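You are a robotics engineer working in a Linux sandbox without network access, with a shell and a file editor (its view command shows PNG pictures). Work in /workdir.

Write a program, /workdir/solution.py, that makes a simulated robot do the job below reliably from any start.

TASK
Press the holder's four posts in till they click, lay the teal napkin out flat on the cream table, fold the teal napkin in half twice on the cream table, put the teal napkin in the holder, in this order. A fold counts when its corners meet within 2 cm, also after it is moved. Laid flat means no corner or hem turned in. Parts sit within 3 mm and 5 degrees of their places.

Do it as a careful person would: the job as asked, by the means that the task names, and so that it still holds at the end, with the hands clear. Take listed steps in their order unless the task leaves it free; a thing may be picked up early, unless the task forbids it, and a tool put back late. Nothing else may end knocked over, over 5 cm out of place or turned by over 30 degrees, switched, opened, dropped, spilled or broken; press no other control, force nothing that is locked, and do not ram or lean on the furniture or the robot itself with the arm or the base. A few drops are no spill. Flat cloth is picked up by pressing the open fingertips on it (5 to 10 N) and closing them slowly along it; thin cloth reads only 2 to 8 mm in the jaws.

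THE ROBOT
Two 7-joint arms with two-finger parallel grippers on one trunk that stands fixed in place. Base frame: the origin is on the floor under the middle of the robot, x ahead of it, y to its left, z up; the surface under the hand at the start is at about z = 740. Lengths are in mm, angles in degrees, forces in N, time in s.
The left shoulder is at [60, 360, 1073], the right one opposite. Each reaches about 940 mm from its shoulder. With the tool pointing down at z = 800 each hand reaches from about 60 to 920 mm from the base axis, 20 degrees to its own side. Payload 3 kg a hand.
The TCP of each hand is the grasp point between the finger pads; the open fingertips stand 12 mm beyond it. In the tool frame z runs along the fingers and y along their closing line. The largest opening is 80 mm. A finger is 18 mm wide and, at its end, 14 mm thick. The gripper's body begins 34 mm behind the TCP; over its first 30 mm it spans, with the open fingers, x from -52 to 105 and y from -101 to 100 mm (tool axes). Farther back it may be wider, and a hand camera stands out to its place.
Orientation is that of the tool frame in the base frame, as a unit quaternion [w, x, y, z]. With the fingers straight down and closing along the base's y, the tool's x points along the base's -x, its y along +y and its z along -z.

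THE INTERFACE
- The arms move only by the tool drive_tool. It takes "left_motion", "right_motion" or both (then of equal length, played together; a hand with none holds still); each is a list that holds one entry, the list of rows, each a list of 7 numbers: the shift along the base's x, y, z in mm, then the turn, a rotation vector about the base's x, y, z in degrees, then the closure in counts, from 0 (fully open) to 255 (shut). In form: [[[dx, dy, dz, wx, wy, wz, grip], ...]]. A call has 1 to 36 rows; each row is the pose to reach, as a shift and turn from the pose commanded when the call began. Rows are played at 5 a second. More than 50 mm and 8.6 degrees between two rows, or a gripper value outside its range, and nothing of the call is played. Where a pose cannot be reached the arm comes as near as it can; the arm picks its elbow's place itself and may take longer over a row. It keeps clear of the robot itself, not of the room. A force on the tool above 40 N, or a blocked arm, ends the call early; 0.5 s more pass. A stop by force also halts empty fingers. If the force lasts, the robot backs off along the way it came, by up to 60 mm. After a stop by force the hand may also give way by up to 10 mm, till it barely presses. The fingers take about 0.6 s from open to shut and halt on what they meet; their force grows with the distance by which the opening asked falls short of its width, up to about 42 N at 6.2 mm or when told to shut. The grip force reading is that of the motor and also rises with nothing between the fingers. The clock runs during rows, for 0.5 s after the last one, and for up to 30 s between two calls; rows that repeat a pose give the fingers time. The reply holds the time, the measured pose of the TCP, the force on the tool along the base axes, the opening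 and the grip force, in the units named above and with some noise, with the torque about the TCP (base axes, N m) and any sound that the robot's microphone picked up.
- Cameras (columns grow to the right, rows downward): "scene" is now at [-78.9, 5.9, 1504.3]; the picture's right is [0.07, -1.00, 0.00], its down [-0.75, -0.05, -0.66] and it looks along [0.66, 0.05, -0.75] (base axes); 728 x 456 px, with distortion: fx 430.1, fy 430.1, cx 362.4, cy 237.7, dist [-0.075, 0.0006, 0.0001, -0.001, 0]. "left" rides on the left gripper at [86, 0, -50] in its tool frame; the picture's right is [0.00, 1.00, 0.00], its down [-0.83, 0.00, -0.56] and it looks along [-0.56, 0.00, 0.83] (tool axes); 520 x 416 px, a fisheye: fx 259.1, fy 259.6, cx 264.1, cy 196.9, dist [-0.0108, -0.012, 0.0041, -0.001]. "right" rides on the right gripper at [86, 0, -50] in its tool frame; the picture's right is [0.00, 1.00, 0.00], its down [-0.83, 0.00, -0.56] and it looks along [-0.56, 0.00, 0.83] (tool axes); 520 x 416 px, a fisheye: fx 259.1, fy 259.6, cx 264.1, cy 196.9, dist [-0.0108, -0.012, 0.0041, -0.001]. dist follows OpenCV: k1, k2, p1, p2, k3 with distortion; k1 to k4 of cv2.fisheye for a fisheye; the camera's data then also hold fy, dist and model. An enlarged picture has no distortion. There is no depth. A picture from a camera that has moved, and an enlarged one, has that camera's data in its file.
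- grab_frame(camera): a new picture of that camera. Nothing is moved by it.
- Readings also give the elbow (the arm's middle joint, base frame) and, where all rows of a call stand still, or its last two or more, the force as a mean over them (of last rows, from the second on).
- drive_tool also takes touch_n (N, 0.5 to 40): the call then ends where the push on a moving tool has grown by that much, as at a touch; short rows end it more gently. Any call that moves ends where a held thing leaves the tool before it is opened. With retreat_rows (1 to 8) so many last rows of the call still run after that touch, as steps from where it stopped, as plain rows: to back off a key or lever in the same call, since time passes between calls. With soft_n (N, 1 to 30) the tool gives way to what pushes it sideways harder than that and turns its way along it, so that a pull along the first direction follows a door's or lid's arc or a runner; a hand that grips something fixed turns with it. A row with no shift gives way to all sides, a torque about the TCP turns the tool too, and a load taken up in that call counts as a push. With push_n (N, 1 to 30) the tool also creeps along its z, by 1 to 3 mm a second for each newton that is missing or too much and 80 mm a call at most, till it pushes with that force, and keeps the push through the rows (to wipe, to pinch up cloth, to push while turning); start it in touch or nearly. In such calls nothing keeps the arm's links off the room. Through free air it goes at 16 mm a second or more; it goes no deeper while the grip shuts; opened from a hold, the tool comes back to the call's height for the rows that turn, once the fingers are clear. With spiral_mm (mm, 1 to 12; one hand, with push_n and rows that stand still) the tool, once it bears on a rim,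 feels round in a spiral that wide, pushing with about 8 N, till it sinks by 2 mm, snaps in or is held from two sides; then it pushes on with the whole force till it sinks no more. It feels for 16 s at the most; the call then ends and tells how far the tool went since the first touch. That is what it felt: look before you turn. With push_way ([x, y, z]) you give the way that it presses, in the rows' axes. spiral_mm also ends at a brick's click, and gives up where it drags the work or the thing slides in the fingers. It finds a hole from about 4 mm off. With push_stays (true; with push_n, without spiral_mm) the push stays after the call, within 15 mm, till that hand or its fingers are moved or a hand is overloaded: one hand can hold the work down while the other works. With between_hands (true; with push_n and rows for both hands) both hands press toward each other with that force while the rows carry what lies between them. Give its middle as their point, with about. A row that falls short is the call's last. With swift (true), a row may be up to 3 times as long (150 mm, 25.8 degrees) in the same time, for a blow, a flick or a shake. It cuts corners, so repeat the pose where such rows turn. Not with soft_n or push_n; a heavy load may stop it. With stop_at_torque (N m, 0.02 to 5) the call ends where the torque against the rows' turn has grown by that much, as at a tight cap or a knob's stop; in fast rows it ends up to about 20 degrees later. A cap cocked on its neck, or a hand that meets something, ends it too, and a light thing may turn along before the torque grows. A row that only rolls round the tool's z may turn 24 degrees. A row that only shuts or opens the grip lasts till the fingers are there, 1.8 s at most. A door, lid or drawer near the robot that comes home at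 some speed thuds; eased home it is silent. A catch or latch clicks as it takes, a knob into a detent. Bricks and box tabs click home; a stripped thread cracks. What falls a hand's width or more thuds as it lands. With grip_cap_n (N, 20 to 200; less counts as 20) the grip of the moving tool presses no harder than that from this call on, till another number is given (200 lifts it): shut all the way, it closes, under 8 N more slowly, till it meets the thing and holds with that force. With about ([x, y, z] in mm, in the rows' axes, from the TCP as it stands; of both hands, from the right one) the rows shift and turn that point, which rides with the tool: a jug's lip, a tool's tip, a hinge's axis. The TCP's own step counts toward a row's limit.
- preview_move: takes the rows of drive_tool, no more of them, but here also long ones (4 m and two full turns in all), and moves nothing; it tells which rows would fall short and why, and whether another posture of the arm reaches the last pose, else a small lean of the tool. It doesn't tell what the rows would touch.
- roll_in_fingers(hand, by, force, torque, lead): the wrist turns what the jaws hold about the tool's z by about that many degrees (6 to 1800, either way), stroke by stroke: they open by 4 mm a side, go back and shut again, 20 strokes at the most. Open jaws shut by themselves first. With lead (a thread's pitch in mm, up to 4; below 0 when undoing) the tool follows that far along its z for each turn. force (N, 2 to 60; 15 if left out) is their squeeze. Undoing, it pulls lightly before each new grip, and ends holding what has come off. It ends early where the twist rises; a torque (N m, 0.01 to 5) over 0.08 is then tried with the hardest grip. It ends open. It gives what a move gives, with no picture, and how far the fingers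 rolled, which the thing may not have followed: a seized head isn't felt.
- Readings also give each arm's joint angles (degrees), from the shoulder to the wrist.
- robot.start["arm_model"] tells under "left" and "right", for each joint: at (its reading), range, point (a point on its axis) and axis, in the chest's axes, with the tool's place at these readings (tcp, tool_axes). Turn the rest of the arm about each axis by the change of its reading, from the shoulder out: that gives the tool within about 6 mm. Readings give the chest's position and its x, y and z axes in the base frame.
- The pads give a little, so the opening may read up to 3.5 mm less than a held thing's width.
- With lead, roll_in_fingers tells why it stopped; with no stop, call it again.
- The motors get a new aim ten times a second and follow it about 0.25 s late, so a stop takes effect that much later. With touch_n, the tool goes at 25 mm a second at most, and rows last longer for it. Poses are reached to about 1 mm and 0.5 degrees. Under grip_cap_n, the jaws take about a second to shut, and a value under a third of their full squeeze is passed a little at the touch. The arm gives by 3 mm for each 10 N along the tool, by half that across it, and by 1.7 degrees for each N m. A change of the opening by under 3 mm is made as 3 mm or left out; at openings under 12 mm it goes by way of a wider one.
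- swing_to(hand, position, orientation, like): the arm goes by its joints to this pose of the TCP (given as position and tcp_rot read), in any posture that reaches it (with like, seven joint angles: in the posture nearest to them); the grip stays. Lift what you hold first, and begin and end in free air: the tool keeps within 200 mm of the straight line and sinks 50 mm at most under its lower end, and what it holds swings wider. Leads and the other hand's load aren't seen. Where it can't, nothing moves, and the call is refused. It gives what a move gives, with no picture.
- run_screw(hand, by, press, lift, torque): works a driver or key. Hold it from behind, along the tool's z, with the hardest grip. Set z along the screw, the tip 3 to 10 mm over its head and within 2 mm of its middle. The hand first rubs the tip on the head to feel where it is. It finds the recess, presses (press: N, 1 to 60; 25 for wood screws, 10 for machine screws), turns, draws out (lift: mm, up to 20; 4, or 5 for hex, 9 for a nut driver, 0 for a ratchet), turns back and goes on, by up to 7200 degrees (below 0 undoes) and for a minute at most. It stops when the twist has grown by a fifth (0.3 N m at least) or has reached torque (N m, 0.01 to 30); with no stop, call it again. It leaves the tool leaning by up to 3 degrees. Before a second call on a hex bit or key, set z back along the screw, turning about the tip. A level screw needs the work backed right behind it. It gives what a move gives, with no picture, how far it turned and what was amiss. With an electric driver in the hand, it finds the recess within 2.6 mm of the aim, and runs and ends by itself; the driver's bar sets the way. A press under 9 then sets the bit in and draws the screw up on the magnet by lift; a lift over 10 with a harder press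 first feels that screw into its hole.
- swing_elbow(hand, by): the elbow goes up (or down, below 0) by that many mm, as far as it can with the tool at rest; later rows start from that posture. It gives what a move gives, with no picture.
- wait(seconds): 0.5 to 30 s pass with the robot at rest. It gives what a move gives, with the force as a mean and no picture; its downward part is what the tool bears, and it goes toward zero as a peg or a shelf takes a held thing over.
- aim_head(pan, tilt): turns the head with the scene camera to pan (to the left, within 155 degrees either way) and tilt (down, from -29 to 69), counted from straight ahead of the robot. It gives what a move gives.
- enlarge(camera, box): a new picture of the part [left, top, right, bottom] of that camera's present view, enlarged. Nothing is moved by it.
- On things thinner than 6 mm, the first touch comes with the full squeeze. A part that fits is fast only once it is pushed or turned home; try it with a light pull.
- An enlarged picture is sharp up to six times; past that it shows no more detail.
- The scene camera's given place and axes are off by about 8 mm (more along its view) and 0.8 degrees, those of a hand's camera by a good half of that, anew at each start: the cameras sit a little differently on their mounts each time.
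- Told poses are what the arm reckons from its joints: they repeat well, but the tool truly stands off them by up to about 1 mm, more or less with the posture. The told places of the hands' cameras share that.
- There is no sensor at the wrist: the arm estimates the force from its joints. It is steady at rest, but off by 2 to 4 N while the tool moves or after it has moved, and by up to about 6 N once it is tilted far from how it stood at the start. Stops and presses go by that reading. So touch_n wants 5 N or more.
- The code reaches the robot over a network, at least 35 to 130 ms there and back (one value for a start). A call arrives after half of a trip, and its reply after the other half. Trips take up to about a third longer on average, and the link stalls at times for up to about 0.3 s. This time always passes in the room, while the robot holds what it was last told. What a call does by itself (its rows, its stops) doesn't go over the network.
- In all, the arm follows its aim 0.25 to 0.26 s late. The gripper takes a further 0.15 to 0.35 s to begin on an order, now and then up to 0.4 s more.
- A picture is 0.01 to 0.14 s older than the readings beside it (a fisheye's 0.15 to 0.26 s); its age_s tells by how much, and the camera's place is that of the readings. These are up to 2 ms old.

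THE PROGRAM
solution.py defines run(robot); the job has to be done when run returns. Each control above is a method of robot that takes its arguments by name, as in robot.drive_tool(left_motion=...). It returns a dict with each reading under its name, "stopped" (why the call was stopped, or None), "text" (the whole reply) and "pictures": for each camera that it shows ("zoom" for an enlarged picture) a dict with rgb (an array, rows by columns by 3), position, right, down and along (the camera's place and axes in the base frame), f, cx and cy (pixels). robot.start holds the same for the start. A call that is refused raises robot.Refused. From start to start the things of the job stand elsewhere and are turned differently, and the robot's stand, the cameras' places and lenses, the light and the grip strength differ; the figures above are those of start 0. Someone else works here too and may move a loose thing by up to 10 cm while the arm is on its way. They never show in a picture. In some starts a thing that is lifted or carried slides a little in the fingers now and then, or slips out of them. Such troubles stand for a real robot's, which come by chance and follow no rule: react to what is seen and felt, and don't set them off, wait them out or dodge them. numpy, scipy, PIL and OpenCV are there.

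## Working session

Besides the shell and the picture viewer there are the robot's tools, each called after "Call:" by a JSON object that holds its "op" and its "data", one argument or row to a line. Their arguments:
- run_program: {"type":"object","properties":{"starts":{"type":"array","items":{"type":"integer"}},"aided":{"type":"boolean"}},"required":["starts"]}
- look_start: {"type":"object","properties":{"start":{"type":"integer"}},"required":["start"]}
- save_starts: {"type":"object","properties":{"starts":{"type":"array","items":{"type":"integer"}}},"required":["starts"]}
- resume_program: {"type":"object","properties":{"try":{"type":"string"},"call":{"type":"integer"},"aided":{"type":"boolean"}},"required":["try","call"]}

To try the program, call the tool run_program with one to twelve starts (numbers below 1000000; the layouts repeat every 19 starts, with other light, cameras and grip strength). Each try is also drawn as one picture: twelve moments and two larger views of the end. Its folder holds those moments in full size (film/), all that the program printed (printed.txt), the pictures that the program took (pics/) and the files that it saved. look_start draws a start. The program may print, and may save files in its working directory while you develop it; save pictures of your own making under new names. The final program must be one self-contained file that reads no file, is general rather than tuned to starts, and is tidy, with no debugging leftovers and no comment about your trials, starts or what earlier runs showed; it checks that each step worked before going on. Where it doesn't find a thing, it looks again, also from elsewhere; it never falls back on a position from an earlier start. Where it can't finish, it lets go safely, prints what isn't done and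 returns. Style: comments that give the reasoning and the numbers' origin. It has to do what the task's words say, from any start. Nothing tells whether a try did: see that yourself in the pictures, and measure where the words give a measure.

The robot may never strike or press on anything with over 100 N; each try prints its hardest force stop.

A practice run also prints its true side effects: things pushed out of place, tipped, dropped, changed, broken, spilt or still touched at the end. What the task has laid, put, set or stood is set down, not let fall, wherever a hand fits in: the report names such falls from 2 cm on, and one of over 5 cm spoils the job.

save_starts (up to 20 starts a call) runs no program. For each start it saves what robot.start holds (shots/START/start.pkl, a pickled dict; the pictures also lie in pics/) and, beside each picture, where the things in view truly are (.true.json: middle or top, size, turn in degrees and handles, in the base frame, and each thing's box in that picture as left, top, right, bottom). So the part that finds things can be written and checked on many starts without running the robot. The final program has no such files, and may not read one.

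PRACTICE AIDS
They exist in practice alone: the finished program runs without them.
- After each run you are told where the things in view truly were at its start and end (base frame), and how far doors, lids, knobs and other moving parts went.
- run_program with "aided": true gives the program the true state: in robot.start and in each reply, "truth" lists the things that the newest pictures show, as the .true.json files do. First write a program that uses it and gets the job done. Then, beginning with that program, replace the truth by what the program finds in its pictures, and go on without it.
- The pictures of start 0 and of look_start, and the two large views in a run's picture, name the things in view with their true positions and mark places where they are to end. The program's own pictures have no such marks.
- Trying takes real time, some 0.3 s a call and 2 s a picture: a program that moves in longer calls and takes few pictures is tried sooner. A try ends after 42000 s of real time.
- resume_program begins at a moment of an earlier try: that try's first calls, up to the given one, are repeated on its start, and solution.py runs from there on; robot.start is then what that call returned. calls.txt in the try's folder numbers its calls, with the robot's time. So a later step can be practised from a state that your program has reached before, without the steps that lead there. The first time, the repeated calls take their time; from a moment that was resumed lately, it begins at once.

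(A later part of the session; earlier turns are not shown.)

```bash
cd /workdir; src/lg.sh runs/052_start13 -40 200 'push\|peck'; echo; src/lg.sh runs/052_start8 14,50 230 'push\|peck'
```

```text
 grip left <[747.3 349.4 785. ] yaw 10> w 13.9 t 53.4
 seat offset [-0.6 -0. ]
 aim left [ 576. -160.5] [-0.6 -0. ] False [([576, -161, 838], 0, -135)] <[ 575.8 -160.3 844.3] yaw -45>
 heard snap 79
 grip left <[697.8 339.9 785. ] yaw 10> w 13.9 t 97
 seat offset [-1.3 0. ]
 grip right <[503.5 -76.2 782. ] yaw 33> w 13.8 t 130.3
 aim right [ 809.9 -228.4] [ 0.7 -0.3] True [([810, -228, 836], 0, -159)] <[ 810. -228.6 845.1] yaw 99>
 heard snap 178.6
 grip left <[635. 327.9 785. ] yaw 11> w 1.9 t 200.2
 pinch <[666.5 229.1 752. ] yaw -30> off [0.2 0.1 5.1] F [6.3] w [7.1] t 227.8
 grip left <[696.3 354.1 785. ] yaw 5> w 0 t 277.7
 grip left <[647.7 349.9 785. ] yaw 5> w 13.8 t 295.7
 seat offset [-0.5 -0.3]
 grip right <[503. -76.2 782. ] yaw 33> w 13.9 t 326.6
 stop: row 21 (right hand): the held thing left the tool {'right': <[ 659.6 -311.3 843.2] yaw 4>}
 aim right [ 658.7 -312. ] [ 0.6 -0.3] True [] <[ 658.7 -312. 844. ] yaw 95>
 examine [ 821. -155. 90.] [((0), True, ([ 826.7, -133.7, 271. ]), 758), ((0.1513624873564994), False, ([ 795. , -129.3]), 758)] [([598, 345, 778], 0, -82), ([536, -469, 747], 90, -130), ([811, -228, 
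 examine [ 627. -103. 15.] [((0), True, ([ 616.4, -123.8, 183. ]), 758), ((0.2578328889121328), False, ([ 643.3, -124.8]), 758)] [([598, 345, 778], 0, -82), ([536, -469, 747], 90, -130), ([811, -228, 
 examine [631. -55. 120.] [((0), True, ([653.7, -76.4, 116. ]), 758), ((0.1381873849241067), False, ([ 612.6, -116.7]), 758)] [([598, 345, 778], 0, -82), ([536, -469, 747], 90, -130), ([811, -228, 779
 grip left <[646.4 349.9 785. ] yaw 5> w 0 t 415.6
 grip left <[598.2 345.5 785. ] yaw 5> w 13.9 t 433.6
 seat offset [ 0.3 -0.5]
 grip right <[502.2 -75.2 782. ] yaw 33> w 13.8 t 467.5
 aim right [ 658.5 -312.1] [ 1. -0.5] True [([659, -312, 837], 0, -164)] <[ 659. -311.9 844.4] yaw 95>
 heard snap 507.8
 examine [ 629. -103. 15.] [((0.3079079827981604), True, ([ 614.7, -113.3, 200. ]), 758), ((0.2556807918792139), False, ([ 619.4, -123.2]), 758)] [([660, -312, 779], 0, 106), ([536, -469, 747], 90, -1
 examine [631. -57. 120.] [((0), True, ([652.1, -74.8, 119. ]), 758), ((0.1463241873768544), False, ([ 614.6, -119.1]), 758)] [([660, -312, 779], 0, 106), ([536, -469, 747], 90, -130), ([811, -228, 77
 pinch <[564.5 76.9 752. ] yaw 0> off [ 0. -1.2 10.2] F [6.1] w [5.4] t 581.3
 examine [ 831. -169. 75.] [((0), True, ([ 833.5, -140. , 436. ]), 758), ((0.17084343632592716), False, ([ 784.7, -152. ]), 758)] [([660, -312, 779], 0, 106), ([536, -469, 747], 90, -130), ([811, -228
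 examine [ 625. -105. 15.] [((0), True, ([ 614.9, -114.3, 18. ]), 758), ((0.2660637008643018), False, ([ 633.1, -121.7]), 758)] [([660, -312, 779], 0, 106), ([536, -469, 747], 90, -130), ([811, -228, 
 examine [631. -55. 120.] [((0), True, ([653.7, -75. , 301. ]), 758), ((0.13748649363788354), False, ([ 612.6, -116. ]), 758)] [([660, -312, 779], 0, 106), ([536, -469, 747], 90, -130), ([811, -228, 7
 grip left <[595.9 345.5 785. ] yaw 5> w 0 t 678.3
 examine [ 831. -167. 75.] [((0), True, ([ 832.9, -140. , 436. ]), 758), ((0.17950992379219163), False, ([ 785. , -158.1]), 758)] [([660, -312, 779], 0, 106), ([536, -469, 747], 90, -130), ([811, -228
 examine [ 627. -103. 22.5] [((0), True, ([ 611.3, -125.8, 19.5]), 758), ((0.28596152499699573), False, ([ 622.3, -111.4]), 758)] [([660, -312, 779], 0, 106), ([536, -469, 747], 90, -130), ([811, -228
 grip left <[646.3 349.7 785. ] yaw 5> w 0 t 754.1
 grip left <[596.1 345.6 785. ] yaw 5> w 0 t 770.5
 examine [ 625. -105. 30.] [((0), True, ([ 608.5, -123.7, 210. ]), 758), ((0.15068317448557925), False, ([ 636.7, -116.2]), 758)] [([660, -312, 779], 0, 106), ([536, -469, 747], 90, -130), ([811, -228
SEE end [530. 222. 4.] 191 114 fill 0.731 cell 0 area 16 C 0 | open 0.13 top 807 hems 82 119 118 20 diag 121 98 z [747 741 741 741] t 814

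 stop: row 12 (right hand): the held thing left the tool {'right': <[ 701.5 -282.3 890.1] yaw 74>}
 aim right [ 701.4 -282. ] [ 0.4 -0.2] True [] <[ 701.5 -282.3 890.1] yaw 74>
 examine [ 691. -419. 22.5] [((0.5824884470244954), True, ([ 699.1, -425.3, 200.5]), 740), ((0.1574304586767884), False, ([ 684. , -426.8]), 740)] [([471, 411, 778], 0, -111), ([695, -425, 747], 90, 111), ([618, -53, 779], 0, -126
 slide: holder [ 660.7 -166.7 19.8] goal [ 652. -107.4 19.8] [([660, -168, 749], 0, -160)] t 301.3
 grip right <[617.2 -53.6 792. ] yaw 29> w 14.1 t 314.6
 slid <[619.7 -52.8 792. ] yaw 29> <[611. 6.4 792. ] yaw 29> [ 0.5 -3.7 0.8] [0.15, -0.16, -0.05]
 slide: holder [ 651.8 -108.7 18.3] goal [ 652. -107.4 19.8] [([650, -110, 749], 0, -161)] t 323.5
 examine [ 691. -419. 22.5] [((0.5827363578263307), True, ([ 699.1, -425.8, 560.5]), 740), ((0.15928206860217006), False, ([ 683.8, -429.6]), 740)] [([471, 411, 778], 0, -111), ([695, -425, 747], 90, 111), ([612, 6, 779], 0, -128)
 slide: holder [ 651.8 -108.7 18.3] goal [643. -49.3 18.3] [([650, -110, 749], 0, -161)] t 339.5
 grip right <[610.4 5.2 792. ] yaw 33> w 14.1 t 352.9
 slid <[613.9 6.2 792. ] yaw 33> <[605. 65.6 792. ] yaw 33> [-0.8 -3.1 0. ] [0.23, -0.21, -0.04]
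 slide: holder [641.1 -51.8 14.9] goal [643. -49.3 18.3] [([639, -52, 749], 0, -165)] t 362.2
 examine [ 691. -419. 22.5] [((0.5857842691705327), True, ([ 698.6, -425.8, 560.5]), 740), ((0.17107973444627686), False, ([ 683.5, -429.6]), 740)] [([471, 411, 778], 0, -111), ([695, -425, 747], 90, 111), ([607, 65, 779], 0, -131
 slide: holder [641.1 -51.8 14.9] goal [632. 7.5 14.9] [([639, -52, 749], 0, -165)] t 378.2
 grip right <[606.3 64.6 792. ] yaw 38> w 13.7 t 391.6
 slid <[610. 65.1 792. ] yaw 38> <[600.9 124.4 792. ] yaw 38> [-0.5 -3.4 4.7] [-0.23, -0.06, -0.13]
 slide: holder [633.7 4.1 13.4] goal [632. 7.5 14.9] [([631, 3, 749], 0, -166)] t 400.9
 examine [ 691. -419. 22.5] [((0.5872545645701408), True, ([ 698.6, -425.8, 560.5]), 740), ((0.1610637619905354), False, ([ 683.3, -429.6]), 740)] [([471, 411, 778], 0, -111), ([695, -425, 747], 90, 111), ([601, 122, 779], 0, -132
 slide: holder [633.7 4.1 13.4] goal [624.7 63.4 13.5] [([631, 3, 749], 0, -166)] t 416.9
 grip right <[600.8 120.8 792. ] yaw 41> w 14.1 t 427.6
 slid <[605.6 121.8 792. ] yaw 41> <[596.5 181. 792. ] yaw 41> [ 0.2 -3.4 0.5] [0.12, 0.05, -0.07]
 slide: holder [629.6 62. 12.7] goal [624.7 63.4 13.5] [([626, 62, 749], 0, -167)] t 437.2
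 examine [ 691. -419. 22.5] [((0.5849278686417035), True, ([ 697.1, -425.3, 200.5]), 740), ((0.1675785775202447), False, ([ 683.8, -428.6]), 740)] [([471, 411, 778], 0, -111), ([695, -425, 747], 90, 111), ([598, 181, 779], 0, -133
 slide: holder [629.6 62. 12.7] goal [621.4 121.6 12.7] [([626, 62, 749], 0, -167)] t 453.3
 grip right <[507.1 32.6 792. ] yaw 41> w 14.1 t 463.2
 slid <[511.6 35.4 792. ] yaw 41> <[503.3 95. 792. ] yaw 41> [ 0.2 -1.3 -0.1] [0.11, 0, -0.28]
 slide: holder [627.6 112.3 8.1] goal [621.4 121.6 12.7] [([624, 113, 749], 0, -171)] t 473.6
 examine [ 691. -419. 22.5] [((0.58257329315759), True, ([ 698.6, -425.3, 560.5]), 740), ((0.16579346827569968), False, ([ 684. , -429.6]), 740)] [([471, 411, 778], 0, -111), ([695, -425, 747], 90, 111), ([606, 233, 779], 0, -138)
 slide: holder [627.6 112.3 8.1] goal [619.7 171.8 8.1] [([624, 113, 749], 0, -171)] t 489.6
 grip right <[502.8 94.1 792. ] yaw 45> w 14.1 t 499.9
 slid <[507.8 95.3 792. ] yaw 45> <[499.9 154.7 792. ] yaw 45> [-0.9 -3.7 3.1] [-0.03, -0.13, -0.23]
 slide: holder [628.1 157. 1.6] goal [619.7 171.8 8.1] [([624, 158, 749], 0, -178)] t 509.2
 examine [ 691. -419. 22.5] [((0.5674389560513002), True, ([ 697.1, -425.8, 200.5]), 740), ((0.16174237216979534), False, ([ 683.8, -429.6]), 740)] [([471, 411, 778], 0, -111), ([695, -425, 747], 90, 111), ([619, 280, 779], 0, -14
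 slide: holder [628.1 157.1 1.5] goal [621.1 216.8 1.5] [([624, 158, 749], 0, -178)] t 525.2
 grip right <[501.2 152.2 792. ] yaw 49> w 14.1 t 537.7
 slid <[507.2 153.9 792. ] yaw 49> <[500.1 213.6 792. ] yaw 49> [-0.4 -4.7 1.2] [0.13, -0.13, -0.22]
 slide: holder [629.1 201. -6.2] goal [621.1 216.8 1.5] [([624, 201, 749], 0, 175)] t 547
```

```bash
cd /workdir; ls runs/052_start13 runs/052_start13/film | head -40; ls shots | head -30; python3 - <<'EOF'
import json
t=json.load(open('/workdir/shots/13/pics/000_scene.true.json'))
t=t['things'] if isinstance(t,dict) else t
for x in t: print({k:v for k,v in x.items() if k in('name','centre','top','size','yaw')})
EOF
```

```text
runs/052_start13:
calls.txt
film
film.png
log.txt
pics
printed.txt
seen.pkl
solution.py

runs/052_start13/film:
00_0s.png
01_49s.png
02_121s.png
03_199s.png
04_291s.png
05_384s.png
06_522s.png
07_550s.png
08_613s.png
09_694s.png
10_786s.png
11_814s.png
0
1
10
11
12
13
14
15
16
17
18
2
3
4
5
6
7
8
9
{'name': 'napkin holder', 'centre': [694.0, -195.0, 749.0], 'size': [270.0, 270.0, 18.0], 'yaw': -16.0}
{'name': 'beech post', 'centre': [600.0, 321.0, 778.0], 'size': [14.0, 14.0, 69.0], 'yaw': -79.0}
{'name': 'beech post', 'centre': [650.0, 330.0, 779.0], 'size': [14.0, 14.0, 69.0], 'yaw': -79.0}
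{'name': 'beech post', 'centre': [699.0, 339.0, 778.0], 'size': [14.0, 14.0, 69.0], 'yaw': -79.0}
{'name': 'beech post', 'centre': [748.0, 349.0, 778.0], 'size': [14.0, 14.0, 69.0], 'yaw': -79.0}
{'name': 'teal napkin', 'centre': [655.0, 217.0, 766.0]}
{'name': 'cream table', 'top': [770.0, 20.0, 740.0], 'size': [990.0, 690.0], 'yaw': -90.0}
{'name': 'holder', 'top': [694.0, -195.0, 758.0], 'size': [228.0, 228.0], 'yaw': -16.0}
{'name': 'drilled block', 'centre': [674.0, 335.0, 749.0], 'size': [40.0, 200.0, 18.0], 'yaw': -79.0}
```

View /workdir/runs/052_start13/film.png

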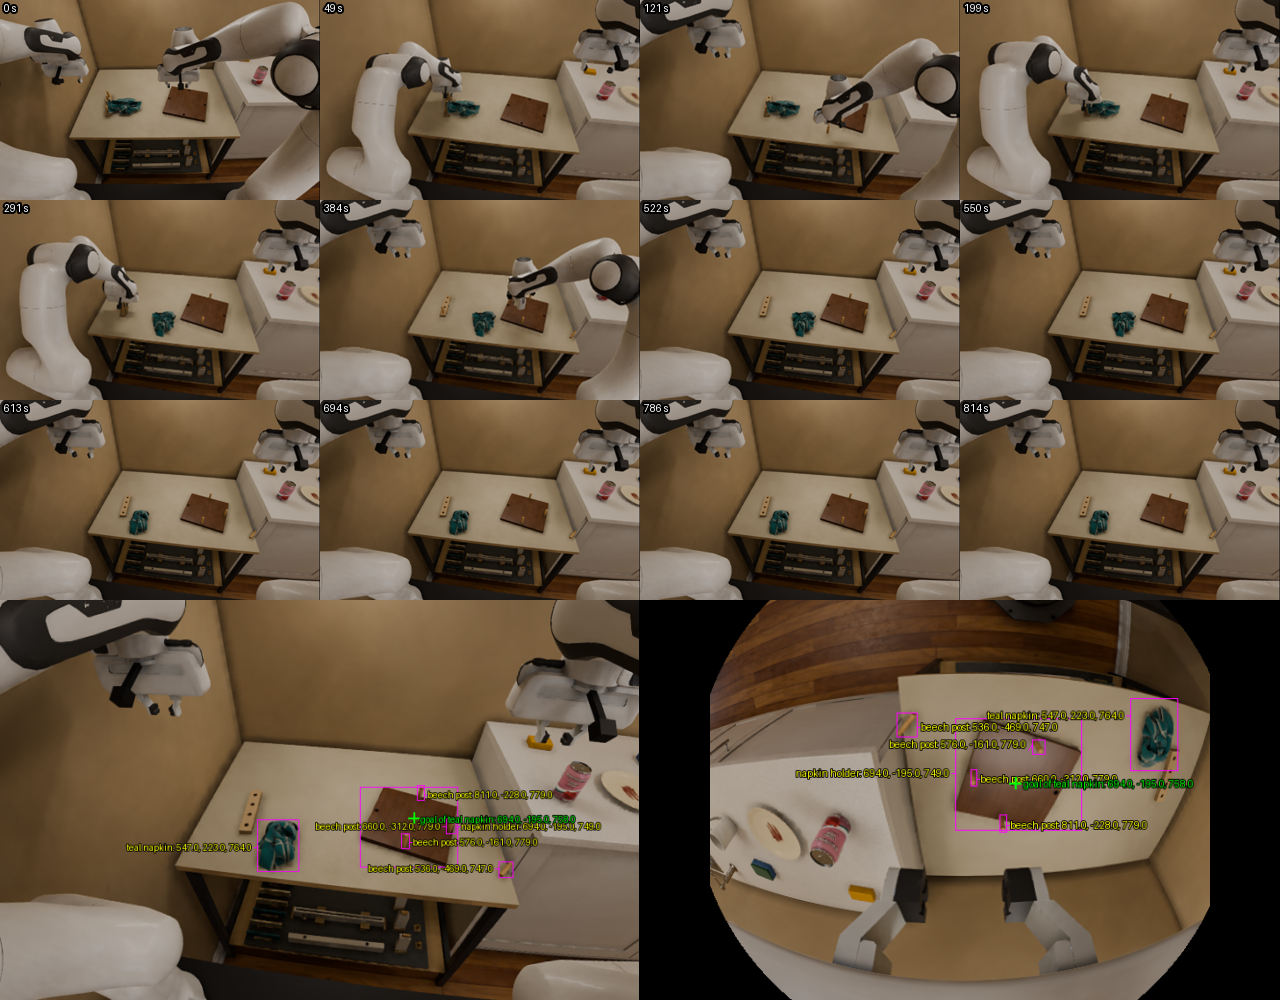

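```bash
cd /workdir; for r in 0 1 2 5; do echo == $r; src/lg.sh runs/052_start$r 1,400 170 'examine\|push\|SEE\|move\|shift\|corner\|hang' | grep -B4 -A2 'thud\|left the tool' | head -32; done; grep -l 'thud\|left the tool' runs/0[0-5]*/log.txt | wc -l
```

```text
== 0
 peck <[614.8 40.7 799. ] yaw -30> [615.3 40.1 789.8] [ 1.9 -1.5 2.4] t 67.1
 heard snap 77.2
 grip left <[616.4 452.6 785. ] yaw -3> w 13.9 t 93.2
 seat offset [-0.4 -0.7]
 heard thud 97.4
 stop: row 5 (left hand): the held thing left the tool {'left': <[590.7 351.1 890. ] yaw -11>}
 lying grip left <[675.8 385.5 753.5] yaw -23> <[675.6 385.4 752.9] yaw -24> 12.7
 lying grip left <[488.7 173.5 753.5] yaw -23> <[488.7 173.4 753.6] yaw -24> 12.7
 handover <[620. 0. 930.] yaw -90 lean [ 0. -45.]> <[620. -28.6 949.4] yaw 0 lean [-0. 45.]> <[619.8 -29.4 949. ] yaw -0 lean [ 0.4 44.9]> 12.7 13.7 [0.1 0.4 0.6]
 heard thud 200.1
 lying grip left <[ 596.1 -137. 771.5] yaw -216> <[ 596. -137.2 771.4] yaw -216> 12.5
 heard thud 237.8
 stop: row 7 (left hand): the held thing left the tool {'left': <[603.3 -91.7 902.9] yaw -174>}
 lying grip left <[609.4 -94.4 771.5] yaw -183> <[609.7 -94.9 772. ] yaw -183> 12.7
 handover <[620. 0. 930.] yaw -90 lean [ 0. -45.]> <[620. -28.6 949.4] yaw 0 lean [-0. 45.]> <[619.8 -29. 949.2] yaw -0 lean [ 0. 44.7]> 12.7 13.9 [-0.6 0.9 1.4]
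 aim right [482.3 -69.9] [ 1. -0.8] True [([482, -70, 833], 0, 135)] <[481.8 -70.4 844. ] yaw 125>
 stop: row 15 (right hand): the held thing left the tool {'right': <[484. -69.7 829.4] yaw 35>}
 heard snap 310.6
 peck <[483.6 -70. 825.5] yaw 34> [484.2 -69.3 825.7] [-2.4 -1.9 8.2] t 315.9
--
 border -0.09 -0.39
 line -1.55 -0.12 -7.5 3
 line -1.43 -0.13 -6.5 4
 centring ([-1.5, -3.6], 'border ok')
 stop: row 7 (left hand): the held thing left the tool {'left': <[620.2 309.2 754.5] yaw -93>, 'right': <[602.2 -17.8 753.5] yaw 87>}
 pinch <[618.6 310.3 752. ] yaw -93> <[601.7 -18.7 752. ] yaw 87> off [-0.1 0.3 1.5] [1. 0.7 1.3] F [9.8 7.6] w [2.2, 2.4] t 902.5
 misfit 23
--
lane 133 near 375 between -147 424
 pinch <[652.5 230.4 752. ] yaw -44> <[531. 66.9 752. ] yaw 18> off [-0.5 -0.3 1.8] [0.1 0.4 2.8] F [7.1 6.4] w [1.9, 2.4] t 1527.7
 taut 203 211 [-3.8 3.9] [-2.2 2.4]

== 1
 seat offset [ 0.7 -1.4]
 peck <[497. -17. 781.] yaw -41> [497.6 -17.3 780.6] [-1.2 2.2 7.7] t 107
 grip right <[500.5 -15.8 782. ] yaw 38> w 13.9 t 128.6
 aim right [ 741.4 -253.2] [-0.1 1.5] True [([741, -253, 838], 0, 20)] <[ 741.1 -252.6 843.9] yaw 99>
 stop: row 5 (right hand): the held thing left the tool {'right': <[ 741.6 -253.2 839.3] yaw 69>}
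 heard thud, thud, thud 153.4
 peck <[ 741.1 -251.6 799. ] yaw 9> [ 740.5 -251.6 789.4] [-1.2 -1.4 1. ] t 157.3
 pinch <[604.5 186.3 752. ] yaw 0> off [ 0.8 -0.3 7.6] F [5.4] w [6.6] t 211.9
== 2
 grip left <[625.4 459.8 785. ] yaw 2> w 13.6 t 52.9
 seat offset [-0.2 -0.1]
 heard thud 59.7
 stop: row 16 (left hand): the held thing left the tool {'left': <[574.2 -83.9 889.8] yaw -40>}
 aim left [ 568.8 -151.7] [-0.2 -0.1] False [] <[ 569.4 -150.1 843.8] yaw -45>
 lying grip right <[ 813.4 -240.8 755.1] yaw 60 lean [ 6. 10.4]> <[ 813.6 -240.8 755.9] yaw 60 lean [ 5.8 10.4]> 12.8
--
 grip left <[478.8 429.7 785. ] yaw 12> w 14.1 t 330.4
 seat offset [-0.1 -0.1]
 peck <[402. 25. 781.] yaw -44> [401.5 24.2 780.6] [-1. 0.1 7.1] t 345.3
 grip right <[404.5 24.2 782. ] yaw 48> w 13.9 t 361.9
 heard thud 382.6
 stop: row 14 (right hand): the held thing left the tool {'right': <[ 488.7 -304.1 890.2] yaw -73>}
 aim right [ 488.7 -304. ] [0.5 0.5] True [] <[ 488.7 -304.1 890.2] yaw -73>
 lying grip right <[ 505.3 -346.5 753.5] yaw -79> <[ 505. -346.4 753.1] yaw -79> 13
--
 blunt [([466, 283])] tucks 3
 preview left hand would fall short: row 2, 3, 4 (row 2: the arm would meet the other arm; short by 6 mm and 0 degrees; another posture of the arm reaches the last pose)
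 preview left hand would fall short: row 2, 3, 4 (row 2: the arm would meet the other arm; short by 6 mm and 1 degrees; another posture of the arm reaches the last pose)
 preview left hand would fall short: row 2, 3, 4 (row 2: the arm would meet the other arm; short by 6 mm and 0 degrees; another posture of the arm reaches the last pose)
 stop: row 7 (right hand): the held thing left the tool {'left': <[505.9 251.1 753.9] yaw 49>, 'right': <[501.1 -38.8 753.5] yaw -39>}
 pinch <[505.8 251. 752. ] yaw 50> <[499.9 -40.1 752. ] yaw -39> off [0.4 0.8 1.6] [1.7 1.2 1.3] F [6.9 6.9] w [2, 2.2] t 1006.8
 taut 290 293 [-4.9 6.5] [-1.6 1. ]
--
 pinch <[715.1 263.4 752. ] yaw -66> <[738.3 -34.1 752. ] yaw 46> off [ 0.4 -0. 2. ] [0.6 0.3 1.2] F [5.4 7.5] w [1.8, 2] t 1220.2
 taut 297 295 [-7. 6.2] [-2.6 1.7]

 blunt [([459, -7])] tucks 2
 stop: row 6 (right hand): the held thing left the tool {'left': <[507.8 326.7 753.8] yaw 40>, 'right': <[503.8 19.3 753.4] yaw -22>}
 pinch <[508. 327. 752.] yaw 40> <[502.8 17.9 752. ] yaw -21> off [-0.3 0.4 1.5] [1. 0.9 1.3] F [7.7 6.8] w [0, 2.4] t 1309.1
 pinch <[515.2 317.5 752. ] yaw 40> off [0.4 0.2 1.4] F [6.4] w [2] t 1320.2
== 5
 grip left <[369.3 357.5 785. ] yaw 35 lean [-8.1 -5.8]> w 14 t 195.2
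 seat offset [ 0.4 -0.5]
 peck <[580. -62. 781.] yaw -39 lean [-7.7 6.3]> [580.7 -62.3 779.9] [-3.2 4.6 13. ] t 207.1
 grip right <[583. -62.2 782. ] yaw 30> w 14 t 227.4
 stop: row 19 (right hand): the held thing left the tool {'right': <[ 722.3 -264.2 843.2] yaw 99>}
 aim right [ 722.2 -263.7] [0.4 0.3] True [] <[ 722.3 -264.2 843.2] yaw 99>
 heard thud, thud 250.3
 pinch <[513.1 133.3 752. ] yaw 0> off [ 0.5 -0. 8.1] F [5.4] w [7.6] t 640.4
 grip left <[328.2 328.3 785. ] yaw 36 lean [-16.2 -11.8]> w 14 t 776.7
35
```

```bash
cd /workdir; cat > src/z43.py <<'EOF'
def run(robot):
    room = Room(robot); rig = room.rig
    room.survey()
    t = [x for x in (lambda t: t["things"] if isinstance(t, dict) else t)(rig.now["truth"]) if x["name"] == "cream table"][0]["top"]
    print("table", room.table, t)
    for hand, way, p in (("right", np.array([0, -1.]), (t[0] - 120, t[1] - 495)), ("left", np.array([0, 1.]), (max(600, t[0]), t[1] + 495)), ("left", np.array([1., 0]), (t[0] + 345, 250))):
        p = np.array(p, float)
        for yaw in (angle_of(-way), angle_of(-way) - 360, angle_of(-way) + 360, angle_of(way)):
            pose = Pose(at(p - 40 * way, 850), yaw, 40 * way)
            if reaches(hand, pose) and reaches(hand, pose.moved(at(70 * way, 0))): break
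        else:
            print("no reach", way); continue
        back = pose.moved(at(-70 * way, 60))
        rig.go({hand: back}, opening=0.0); rig.go({hand: pose}, speed=60)
        r = rig.go({hand: pose.moved(at(75 * way, 0))}, speed=10, touch_n=6)
        print(hand, way, yaw, r["stopped"] and r["stopped"][:40], "gap", (rig.pose(hand).p[:2] - p) @ way + 12 * math.sin(.7) + 9 * math.cos(.7))
        rig.go({hand: back}); room.park([hand])
EOF
python3 src/build.py z43.py
```

```text
2442 lines
```

Call:
{"op": "run_program", "data": {
  "starts": [2,8],
  "aided": true
}}

```text
start 2: the program ran to its end; ended at 72 s after 32 calls; force stops 0; side effects: none; picture: runs/089_start2/film.png
truly, at the start (base frame, mm): napkin holder middle [452.0, -187.0, 749.0], turned 17.0 degrees; beech post middle [478.0, 430.0, 778.0], turned -78.0 degrees; beech post middle [527.0, 440.0, 778.0], turned -78.0 degrees; beech post middle [576.0, 450.0, 778.0], turned -78.0 degrees; beech post middle [625.0, 460.0, 778.0], turned -78.0 degrees; teal napkin middle [498.0, 251.0, 762.0], its own corners [[417.0, 235.0, 749.0], [541.0, 153.0, 741.0], [486.0, 258.0, 794.0], [416.0, 355.0, 741.0]], 19% lying open; cream table top [570.0, 70.0, 740.0], turned -90.0 degrees; holder top [452.0, -187.0, 758.0], turned 17.0 degrees; drilled block middle [552.0, 445.0, 749.0], turned -78.0 degrees
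truly, at the end (base frame, mm): napkin holder middle [452.0, -187.0, 749.0], turned 17.0 degrees; beech post middle [478.0, 430.0, 778.0], turned -78.0 degrees; beech post middle [527.0, 440.0, 778.0], turned -78.0 degrees; beech post middle [576.0, 450.0, 778.0], turned -78.0 degrees; beech post middle [625.0, 460.0, 778.0], turned -78.0 degrees; teal napkin middle [498.0, 251.0, 762.0], its own corners [[417.0, 235.0, 749.0], [541.0, 153.0, 741.0], [486.0, 258.0, 794.0], [416.0, 355.0, 741.0]], 19% lying open; cream table top [570.0, 70.0, 740.0], turned -90.0 degrees; holder top [452.0, -187.0, 758.0], turned 17.0 degrees; drink can ring pull middle [503.0, -573.0, 1024.0], turned to -0.0 degrees (shut 0.0, open 100.0); drink can middle [498.0, -570.0, 968.0], turned -120.0 degrees
truly, parts that move: drink can ring pull turns from 0 (shut) to 100 (open) degrees: -0 at the start, -0 to -0 on the way, -0 at the end
table [572.  70.   0.] [570.0, 70.0, 740.0]
right [ 0. -1.] 90.0 stopped in row 30 (right hand): the forc gap 25.514191932412665
left [0. 1.] -90.0 stopped in row 20 (left hand): the force gap 8.014191932412665
no reach [1. 0.]

start 8: the program ran to its end; ended at 68 s after 32 calls; force stops 0; side effects: none; picture: runs/089_start8/film.png
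truly, at the start (base frame, mm): napkin holder middle [662.0, -166.0, 749.0], turned -159.0 degrees; beech post middle [471.0, 411.0, 778.0], turned -111.0 degrees; beech post middle [518.0, 393.0, 778.0], turned -111.0 degrees; beech post middle [564.0, 375.0, 778.0], turned -111.0 degrees; beech post middle [611.0, 357.0, 778.0], turned -111.0 degrees; teal napkin middle [540.0, 145.0, 761.0], its own corners [[470.0, 153.0, 741.0], [574.0, 43.0, 742.0], [544.0, 207.0, 798.0], [519.0, 263.0, 742.0]], 16% lying open; cream table top [670.0, 20.0, 740.0], turned -90.0 degrees; holder top [662.0, -166.0, 758.0], turned -159.0 degrees; drilled block middle [541.0, 384.0, 749.0], turned -111.0 degrees
truly, at the end (base frame, mm): napkin holder middle [662.0, -166.0, 749.0], turned -159.0 degrees; beech post middle [471.0, 411.0, 778.0], turned -111.0 degrees; beech post middle [518.0, 393.0, 778.0], turned -111.0 degrees; beech post middle [564.0, 375.0, 778.0], turned -111.0 degrees; beech post middle [611.0, 357.0, 778.0], turned -111.0 degrees; teal napkin middle [540.0, 145.0, 761.0], its own corners [[470.0, 153.0, 741.0], [574.0, 43.0, 742.0], [544.0, 207.0, 798.0], [519.0, 263.0, 742.0]], 16% lying open; cream table top [670.0, 20.0, 740.0], turned -90.0 degrees; holder top [662.0, -166.0, 758.0], turned -159.0 degrees; drink can ring pull middle [603.0, -623.0, 1024.0], turned to -0.0 degrees (shut 0.0, open 100.0); drink can middle [598.0, -620.0, 968.0], turned -120.0 degrees
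truly, parts that move: drink can ring pull turns from 0 (shut) to 100 (open) degrees: -0 at the start, -0 to -0 on the way, -0 at the end
table [676.  18.  -1.] [670.0, 20.0, 740.0]
right [ 0. -1.] 90.0 stopped in row 29 (right hand): the forc gap 24.614191932412687
left [0. 1.] -90.0 stopped in row 21 (left hand): the force gap 9.614191932412687
no reach [1. 0.]
```

```bash
cd /workdir; cat > /tmp/e4.py <<'EOF'
import sys; sys.path.insert(0,'/tmp')
from ed import *
sub(C,"for x, y in ((-40, -101), (-40, 101), (40, 101), (110, 25), (110, -25), (40, -101))\n",
      "for x, y in ((-40, -101), (-52, 0), (-40, 101), (40, 101), (110, 25), (110, -25), (40, -101))\n")
between(C,'''        """How far the hand stays inside''','''    def leeway''','''        """How far the hand stays inside the table's edges at the walls, and 8 mm off the counter on its right."""
        own = own_places(pose.p + HAND_BODY @ pose.rot.T, self.table)
        return min(*(np.array(TABLE_SIZE) / 2 - own.max(0)), TABLE_SIZE[1] / 2 + COUNTER_GAP - 8 + own[:, 1].min())

''')
sub(A,'''def rectangle(''','''def own_places(points, pose):
    """The other way round: places of the base frame in a thing's own plane."""
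    return placed(np.asarray(points)[..., :2] - pose[:2], (0, 0, -pose[2]))


def rectangle(''')
sub(B,'''TABLE_SIZE = (690.0, 990.0)
''','''TABLE_SIZE = (690.0, 990.0)
COUNTER_GAP = 20.0      # walls touch the table's left and far edges; a higher counter stands so far off the right one
''')
between(B,'''def find_beech_bar''','''    pose, share = best_rectangle(chart, score, (60.0''','''def find_beech_bar(view, cream, table, known):
    """The pose of the post-sized patch of beech outside the known things (sets of points), or None."""
    chart = Chart(table, np.array([350.0, 520.0]), 2.0)
    grid = chart.grid(TABLE_Z + 12)

    def shade(points):
        points = view.eye + (points - view.eye) * (grid[0, 0, 2] - view.eye[2]) / (points[:, 2:] - view.eye[2])
        return chart.mask(cv2.convexHull(points[:, :2].astype(np.float32))[:, 0])

    score = np.clip(yellowness(view.sample(grid, tints(view, cream))) / 0.1 - 0.3, 0, 1) * seen(view, grid)
    # The walls are coloured like beech, the counter is not; a post may lean on that.
    top = rectangle(TABLE_SIZE[0] - 14, TABLE_SIZE[1] - 14) - np.outer([1, 1, 0, 0], [0, 2 * COUNTER_GAP])
    score *= shade(np.c_[placed(top, table), np.full(4, TABLE_Z)])
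    for points in known:
        score[ndimage.binary_dilation(shade(points), iterations=4)] = 0
''')
between(C,'''    def open_spot(''','''        for hand in HANDS:
            span''','''    def bare_table(self):
        """A chart, and its cells of table that bear neither the block nor the napkin."""
        chart, view = Chart(self.table, np.array([360.0, 510.0]), 5.0), self.look("scene")
        teal = view.sample(chart.grid(TABLE_Z + 1), tints(view, self.cream["scene"]))[..., 0] < -0.15
        return chart, (chart.mask(placed(rectangle(*TABLE_SIZE), self.table)) & ~(teal & seen(view, chart.grid(TABLE_Z)))
                       & ~chart.mask(placed(rectangle(*BLOCK_SIZE), self.block)))

    def open_spot(self, radius):
        """A place that both hands reach, with bare table for up to that radius round it."""
        chart, bare = self.bare_table()
        bare &= ~chart.mask(placed(rectangle(HOLDER_SIDE, HOLDER_SIDE), self.holder))
        space, places = ndimage.distance_transform_edt(bare) * chart.step, chart.grid(0)[..., :2]
''')
between(C,'''    def teal_on_table''','''    def level_at''','')
sub(G,'''        own = (outline.points - self.room.holder[:2]) @ np.array([heading(self.room.holder[2]), heading(self.room.holder[2] + 90)]).T
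''','''        own = own_places(outline.points, self.room.holder)
''')
between(D,'''        # Across it anywhere; or''','''            for hand, pose in self.lying_grips(post, level, offsets''','''        # Across it anywhere; where it lies along a rim, from end to end; or askew, which turns it square to the jaws.
        for offsets, turns, jaws, width in (
                ([(0, 0), (-12, 0), (12, 0), (-24, 0), (24, 0)], (0, 25, -25, 180, 155, -155), POST_JAWS, 2 * POST_RADIUS),
                ([(0, 0), (0, 5.5), (0, -5.5)], (90, -90, 82, -82, 98, -98), FULL_OPEN, POST_LENGTH),
                ([(0, 0), (-8, 0), (8, 0), (-16, 0), (16, 0)], [*range(38, 75, 12), *range(106, 143, 12), *range(-142, -105, 12),
                                                               *range(-74, -37, 12)], 66.0, 2 * POST_RADIUS)):
''')
sub(D,"room, tilts = self.room, (0, 12, -15, -28, -40)","room, tilts = self.room, (0, 12, 17, -15, -28, -40)")
sub(D,'''        pose = room.pose_at(hand, at(within_reach(hand, bar, 760.0), HOLDER_Z + 120), side, tilts=(0, -20))
''','''        inner = np.array(TABLE_SIZE) / 2 - 70
        spot = placed(np.clip(own_places(bar, room.table), -inner, inner), room.table)
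        pose = room.pose_at(hand, at(within_reach(hand, spot, 760.0), HOLDER_Z + 120), side, tilts=(0, -20))
''')
sub(D,'''                if room.level_at(place) == level and (dist(place, holes[nearest]) < 5) == (z < level):
''','''                shaft = close.sample(at(place, z) + np.arange(20.0, 55.0)[None, :, None] * UP, tints(close, cream))
                log("   upright", place, round(score, 2), round(float(np.median(yellowness(shaft))), 2))  # DEV
                if (room.level_at(place) == level and (dist(place, holes[nearest]) < 5) == (z < level)
                        and np.median(yellowness(shaft)) > 0.0):     # the grain of the holder may look like a post
''')
between(D,'''    def next_hole(''','''    def run(''','''    def draw_near(self, empty):
        """Slides the holder over open table to where the left hand reaches the most of those holes."""
        room = self.room
        room.park()
        chart, bare = room.bare_table()
        turn = (0, 0, room.holder[2])
        outline = Chart((0, 0), 200.0, chart.step).mask(placed(rectangle(HOLDER_SIDE, HOLDER_SIDE), turn))
        places = np.vstack([room.holder[:2], chart.grid(0)[ndimage.binary_erosion(bare, outline)][:, :2]])
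        beyond = sum(np.linalg.norm(places + hole - SHOULDER["left"][:2], axis=1) > 735 for hole in placed(HOLES[empty], turn))
        best = np.argmin(1000 * beyond + np.linalg.norm(places - room.holder[:2], axis=1))
        if best:
            room.slide_holder(np.r_[places[best], room.holder[2]], 25, 45)

    def next_hole(self):
        """The farthest empty hole within reach. Only the left hand reaches the block, so it saves a change of hands."""
        room = self.room
        for hands in (HANDS[:1], HANDS, HANDS, HANDS):
            empty = sorted(set(range(4)) - room.seated, key=lambda k: -dist(placed(HOLES[k], room.holder), SHOULDER["left"][:2]))
            for hand, hole in itertools.product(hands, empty):
                if self.reached_by(hand, hole):
                    return hole
            if len(hands) == 2:     # 620 mm from the shoulder, every hole lies within the 765 that a hand reaches upright
                room.slide_holder(np.r_[within_reach("right", room.holder, 620.0), room.holder[2]], 20, 20)
            elif room.seated and not self.loose:
                self.draw_near(empty)
        raise Trouble("a hole of the holder is out of reach")

''')
EOF
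python3 /tmp/e4.py; grep -n "teal_on_table" src/[a-y]_*.py; grep mounts runs/052_start8/log.txt runs/052_start13/log.txt; grep -n "grip\|snap\|left the tool" runs/052_start8/log.txt | head -12 | cut -c1-120; awk '$2>240 && $2<262 || 0' runs/052_start8/calls.txt | head; head -3 runs/052_start8/calls.txt | cut -c1-200; cat src/z40.py
```

```text
runs/052_start8/log.txt:   mounts {'left': array([ 0.3,  0.1,  0.7,  2.9, -5.2,  0.8]), 'right': array([-0.2,  0.1,  0.4,  5.3,  1.9, -0.5]), 'scene': array([  0. ,   0.2,  -0.2,  -4.8,   0.8, -11.3])} rms 0.51 n 27 holder [ 662.8 -166.5   20.1]
runs/052_start13/log.txt:   mounts {'left': array([ 0.2,  0.2,  0.2, -0.8, -0.5, -0.5]), 'right': array([-0.1, -0.4,  0.5,  1. , -0.3,  2.3]), 'scene': array([  0.5,   0.2,   0.3,  -0.3,   0.5, -10.8])} rms 0.3 n 28 holder [ 693.2 -194.8  -16.3]
13:  grip left <[611.1 357.  785. ] yaw -22 lean [ 0. -0.]> w 14.1 t 51.0
17:      heard snap 70.5
21:  grip left <[564.8 375.  785. ] yaw -22 lean [ 0. -0.]> w 14.1 t 89.7
27:      heard snap 116.5
31:  grip left <[518.2 393.1 785. ] yaw -22 lean [ 0. -0.]> w 14.1 t 135.0
35:  grip right <[481.   -1.5 782. ] yaw 40 lean [0. 0.]> w 13.7 t 168.6
46:  grip right <[477.2  -5.5 782. ] yaw 40 lean [0. 0.]> w 13.7 t 260.3
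47:      stop: stopped in row 12 (right hand): the held thing left the tool; the commanded pose is now the measured one 
60:  grip right <[617.2 -53.6 792. ] yaw 29 lean [0. 0.]> w 14.1 t 314.6
75:  grip right <[610.4   5.2 792. ] yaw 33 lean [0. 0.]> w 14.1 t 352.9
90:  grip right <[606.3  64.6 792. ] yaw 38 lean [0. 0.]> w 13.7 t 391.6
105:  grip right <[600.8 120.8 792. ] yaw 41 lean [0. 0.]> w 14.1 t 427.6
174 240.8 s drive_tool
175 241.8 s drive_tool
176 242.8 s drive_tool
177 243.8 s drive_tool
178 245.1 s drive_tool
179 247.5 s drive_tool
180 249.1 s drive_tool
181 250.1 s drive_tool
182 250.3 s grab_frame
183 251.1 s drive_tool
1 1.6 s swing_to
2 3.6 s swing_to
3 4.8 s aim_head
def run(robot):
    room=Room(robot); restore(room); room.in_block=[1,2,3]; n=Napkin(room); o=n.see('s0')
    if o.width>230:
        n.fold_first(o); probe(n.hands,'after'); o=n.see('f1'); log('misfit',n.strip_misfit(o))
    for k in range(3):
        if o.width<230 and o.length>300: n.fold_second(o); probe(n.hands,'after'); o=n.see('f2'); log('misfit',n.square_misfit(o))
    if o.length<240: n.put_in_holder(o)
```

```bash
cd /workdir; sed -n 35,46p runs/052_start8/log.txt | cut -c1-170; grep -n "wait" runs/052_start8/calls.txt | head -3;  grep -n "wait" runs/052_start13/calls.txt | head -5; cat > src/z44.py <<'EOF'
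def run(robot):
    room = Room(robot); rig = room.rig
    k = 8 if rig.now["time_s"] < 320 else 13
    rig.mount.update({8: {'left': np.array([ 0.3,  0.1,  0.7,  2.9, -5.2,  0.8]), 'right': np.array([-0.2,  0.1,  0.4,  5.3,  1.9, -0.5]), 'scene': np.array([  0. ,   0.2,  -0.2,  -4.8,   0.8, -11.3])},
       13: {'left': np.array([ 0.2,  0.2,  0.2, -0.8, -0.5, -0.5]), 'right': np.array([-0.1, -0.4,  0.5,  1. , -0.3,  2.3]), 'scene': np.array([  0.5,   0.2,   0.3,  -0.3,   0.5, -10.8])}}[k])
    room.table = np.array([700., 20, 0]); room.park(); room.table = None; room.find_things()
    for h in HANDS: room.look(h)
    p = Posts(room); T = [np.array(t[0]) for t in devtruth(rig, "beech post") if t[1] < 5]
    room.seated = {i for i, h in enumerate(placed(HOLES, room.holder)) if any(dist(h, t[:2]) < 20 for t in T)}
    room.in_block = [i for i, h in enumerate(placed(SEATS, room.block)) if any(dist(h, t[:2]) < 20 for t in T)] * 2
    log(room.seated, room.in_block); p.loose = True
    p.run(); room.slide_holder(room.holder if room.home is None else room.home); room.park()
EOF
python3 src/build.py z44.py
```

```text
  grip right <[481.   -1.5 782. ] yaw 40 lean [0. 0.]> w 13.7 t 168.6
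  aim right [ 704.6 -280.1] [ 1.  -1.1] True [([704.0, -280.0, 836.0], 0, -162.0)] <[ 703.8 -280.5  843.3] yaw 97 lean [ 0.  -0.3]>
  peck <[ 705.8 -281.1  799. ] yaw 7 lean [-0.3 -0. ]> [ 706.2 -280.7  797.8] [-2.7 -0.7 10.1] t 200.6
  peck <[ 704.3 -281.3  797.8] yaw 7 lean [-0.3 -0. ]> [ 704.4 -281.3  797.4] [-2.2 -1.5  8.1] t 205.1
  peck <[ 707.2 -280.9  797.8] yaw 7 lean [-0.3 -0. ]> [ 708.2 -280.6  796.6] [-4.2 -1.1 12.9] t 209.6
  peck <[ 705.6 -279.8  797.8] yaw 7 lean [-0.3 -0. ]> [ 705.9 -279.7  799.5] [-5.8 -0.2 11.6] t 215.2
  peck <[ 705.9 -282.4  797.8] yaw 7 lean [-0.3 -0. ]> [ 707.  -281.7  800.4] [-4.7  5.3 22.9] t 219.8
  peck <[ 702.8 -281.5  797.8] yaw 7 lean [-0.3 -0. ]> [ 702.3 -283.   796.8] [-8.4  0.8 16.2] t 226.0
  peck <[ 708.7 -280.7  797.8] yaw 7 lean [-0.3 -0. ]> [ 708.7 -280.3  798.2] [-5.6 -1.1 11. ] t 231.7
  peck <[481.  -2. 781.] yaw 40 lean [-0.2 -0.2]> [480.7  -2.1 781.2] [-3.1 -2.4 11.9] t 245.1
   post [477.2  -5.5] score [0.72, 0.76]
  grip right <[477.2  -5.5 782. ] yaw 40 lean [0. 0.]> w 13.7 t 260.3
204:204 288.7 s wait
234:234 330.4 s wait
262:262 369.1 s wait
152:152 256.6 s wait
219:219 357.0 s wait
331:331 521.8 s wait
374:374 610.9 s wait
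425:425 689.0 s wait
2466 lines
```

Call:
{"op": "resume_program", "data": {
  "try": "052_start8",
  "call": 203,
  "aided": true
}}

```text
start 8: the program ran to its end; ended at 911 s after 418 calls; force stops 0; side effects: none; picture: runs/090_start8/film.png
truly, at the start (base frame, mm): napkin holder middle [662.0, -166.0, 749.0], turned -159.0 degrees; beech post middle [471.0, 411.0, 778.0], turned -111.0 degrees; beech post middle [518.0, 393.0, 778.0], turned -111.0 degrees; beech post middle [564.0, 375.0, 778.0], turned -111.0 degrees; beech post middle [611.0, 357.0, 778.0], turned -111.0 degrees; teal napkin middle [540.0, 145.0, 761.0], its own corners [[470.0, 153.0, 741.0], [574.0, 43.0, 742.0], [544.0, 207.0, 798.0], [519.0, 263.0, 742.0]], 16% lying open; cream table top [670.0, 20.0, 740.0], turned -90.0 degrees; holder top [662.0, -166.0, 758.0], turned -159.0 degrees; drilled block middle [541.0, 384.0, 749.0], turned -111.0 degrees
truly, at the end (base frame, mm): napkin holder middle [659.0, -171.0, 749.0], turned -160.0 degrees; beech post middle [774.0, -128.0, 779.0], turned 167.0 degrees; beech post middle [702.0, -285.0, 779.0], turned -29.0 degrees; beech post middle [617.0, -56.0, 779.0], turned -126.0 degrees; beech post middle [545.0, -213.0, 779.0], turned -139.0 degrees; teal napkin middle [540.0, 145.0, 761.0], its own corners [[470.0, 153.0, 741.0], [574.0, 43.0, 742.0], [544.0, 207.0, 798.0], [519.0, 263.0, 742.0]], 16% lying open; cream table top [670.0, 20.0, 740.0], turned -90.0 degrees; holder top [659.0, -171.0, 758.0], turned -160.0 degrees; drink can ring pull middle [603.0, -623.0, 1024.0], turned to -0.0 degrees (shut 0.0, open 100.0); drink can middle [598.0, -620.0, 968.0], turned -120.0 degrees
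truly, parts that move: drink can ring pull turns from 0 (shut) to 100 (open) degrees: -0 at the start, -0 to -0 on the way, -0 at the end
```

Call:
{"op": "resume_program", "data": {
  "try": "052_start13",
  "call": 330,
  "aided": true
}}

```text
start 13: the program crashed; ended at 3240 s after 1894 calls; force stops 90, the hardest at 67 N; side effects: nh napkin on the floor; picture: runs/091_start13/film.png
truly, at the start (base frame, mm): napkin holder middle [694.0, -195.0, 749.0], turned -16.0 degrees; beech post middle [600.0, 321.0, 778.0], turned -79.0 degrees; beech post middle [650.0, 330.0, 779.0], turned -79.0 degrees; beech post middle [699.0, 339.0, 778.0], turned -79.0 degrees; beech post middle [748.0, 349.0, 778.0], turned -79.0 degrees; teal napkin middle [655.0, 217.0, 766.0], its own corners [[589.0, 203.0, 741.0], [706.0, 115.0, 753.0], [639.0, 191.0, 812.0], [574.0, 306.0, 779.0]], 16% lying open; cream table top [770.0, 20.0, 740.0], turned -90.0 degrees; holder top [694.0, -195.0, 758.0], turned -16.0 degrees; drilled block middle [674.0, 335.0, 749.0], turned -79.0 degrees
truly, at the end (base frame, mm): napkin holder middle [651.0, 358.0, 749.0], turned -35.0 degrees; beech post middle [581.0, 258.0, 779.0], turned 87.0 degrees; beech post middle [536.0, -469.0, 747.0], turned -130.0 degrees; beech post middle [751.0, 287.0, 779.0], turned 92.0 degrees; beech post middle [551.0, 428.0, 779.0], turned -153.0 degrees; teal napkin middle [360.0, 244.0, 14.0], its own corners [[395.0, 205.0, 1.0], [289.0, 105.0, 1.0], [343.0, 402.0, 8.0], [346.0, 180.0, 10.0]], 26% lying open; cream table top [770.0, 20.0, 740.0], turned -90.0 degrees; holder top [651.0, 358.0, 758.0], turned -35.0 degrees; drilled block middle [752.0, 476.0,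 749.0], turned -125.0 degrees
truly, parts that move: drink can ring pull turns from 0 (shut) to 100 (open) degrees: -0 at the start, -0 to -0 on the way, -0 at the end
Traceback (most recent call last):
  File "solution.py", line 2466, in run
    p.run(); room.slide_holder(room.holder if room.home is None else room.home); room.park()
    ~~~~~^^
  File "solution.py", line 1449, in run
    raise Trouble("a post was lost or would not go in")
<run_path>.Trouble: a post was lost or would not go in
```

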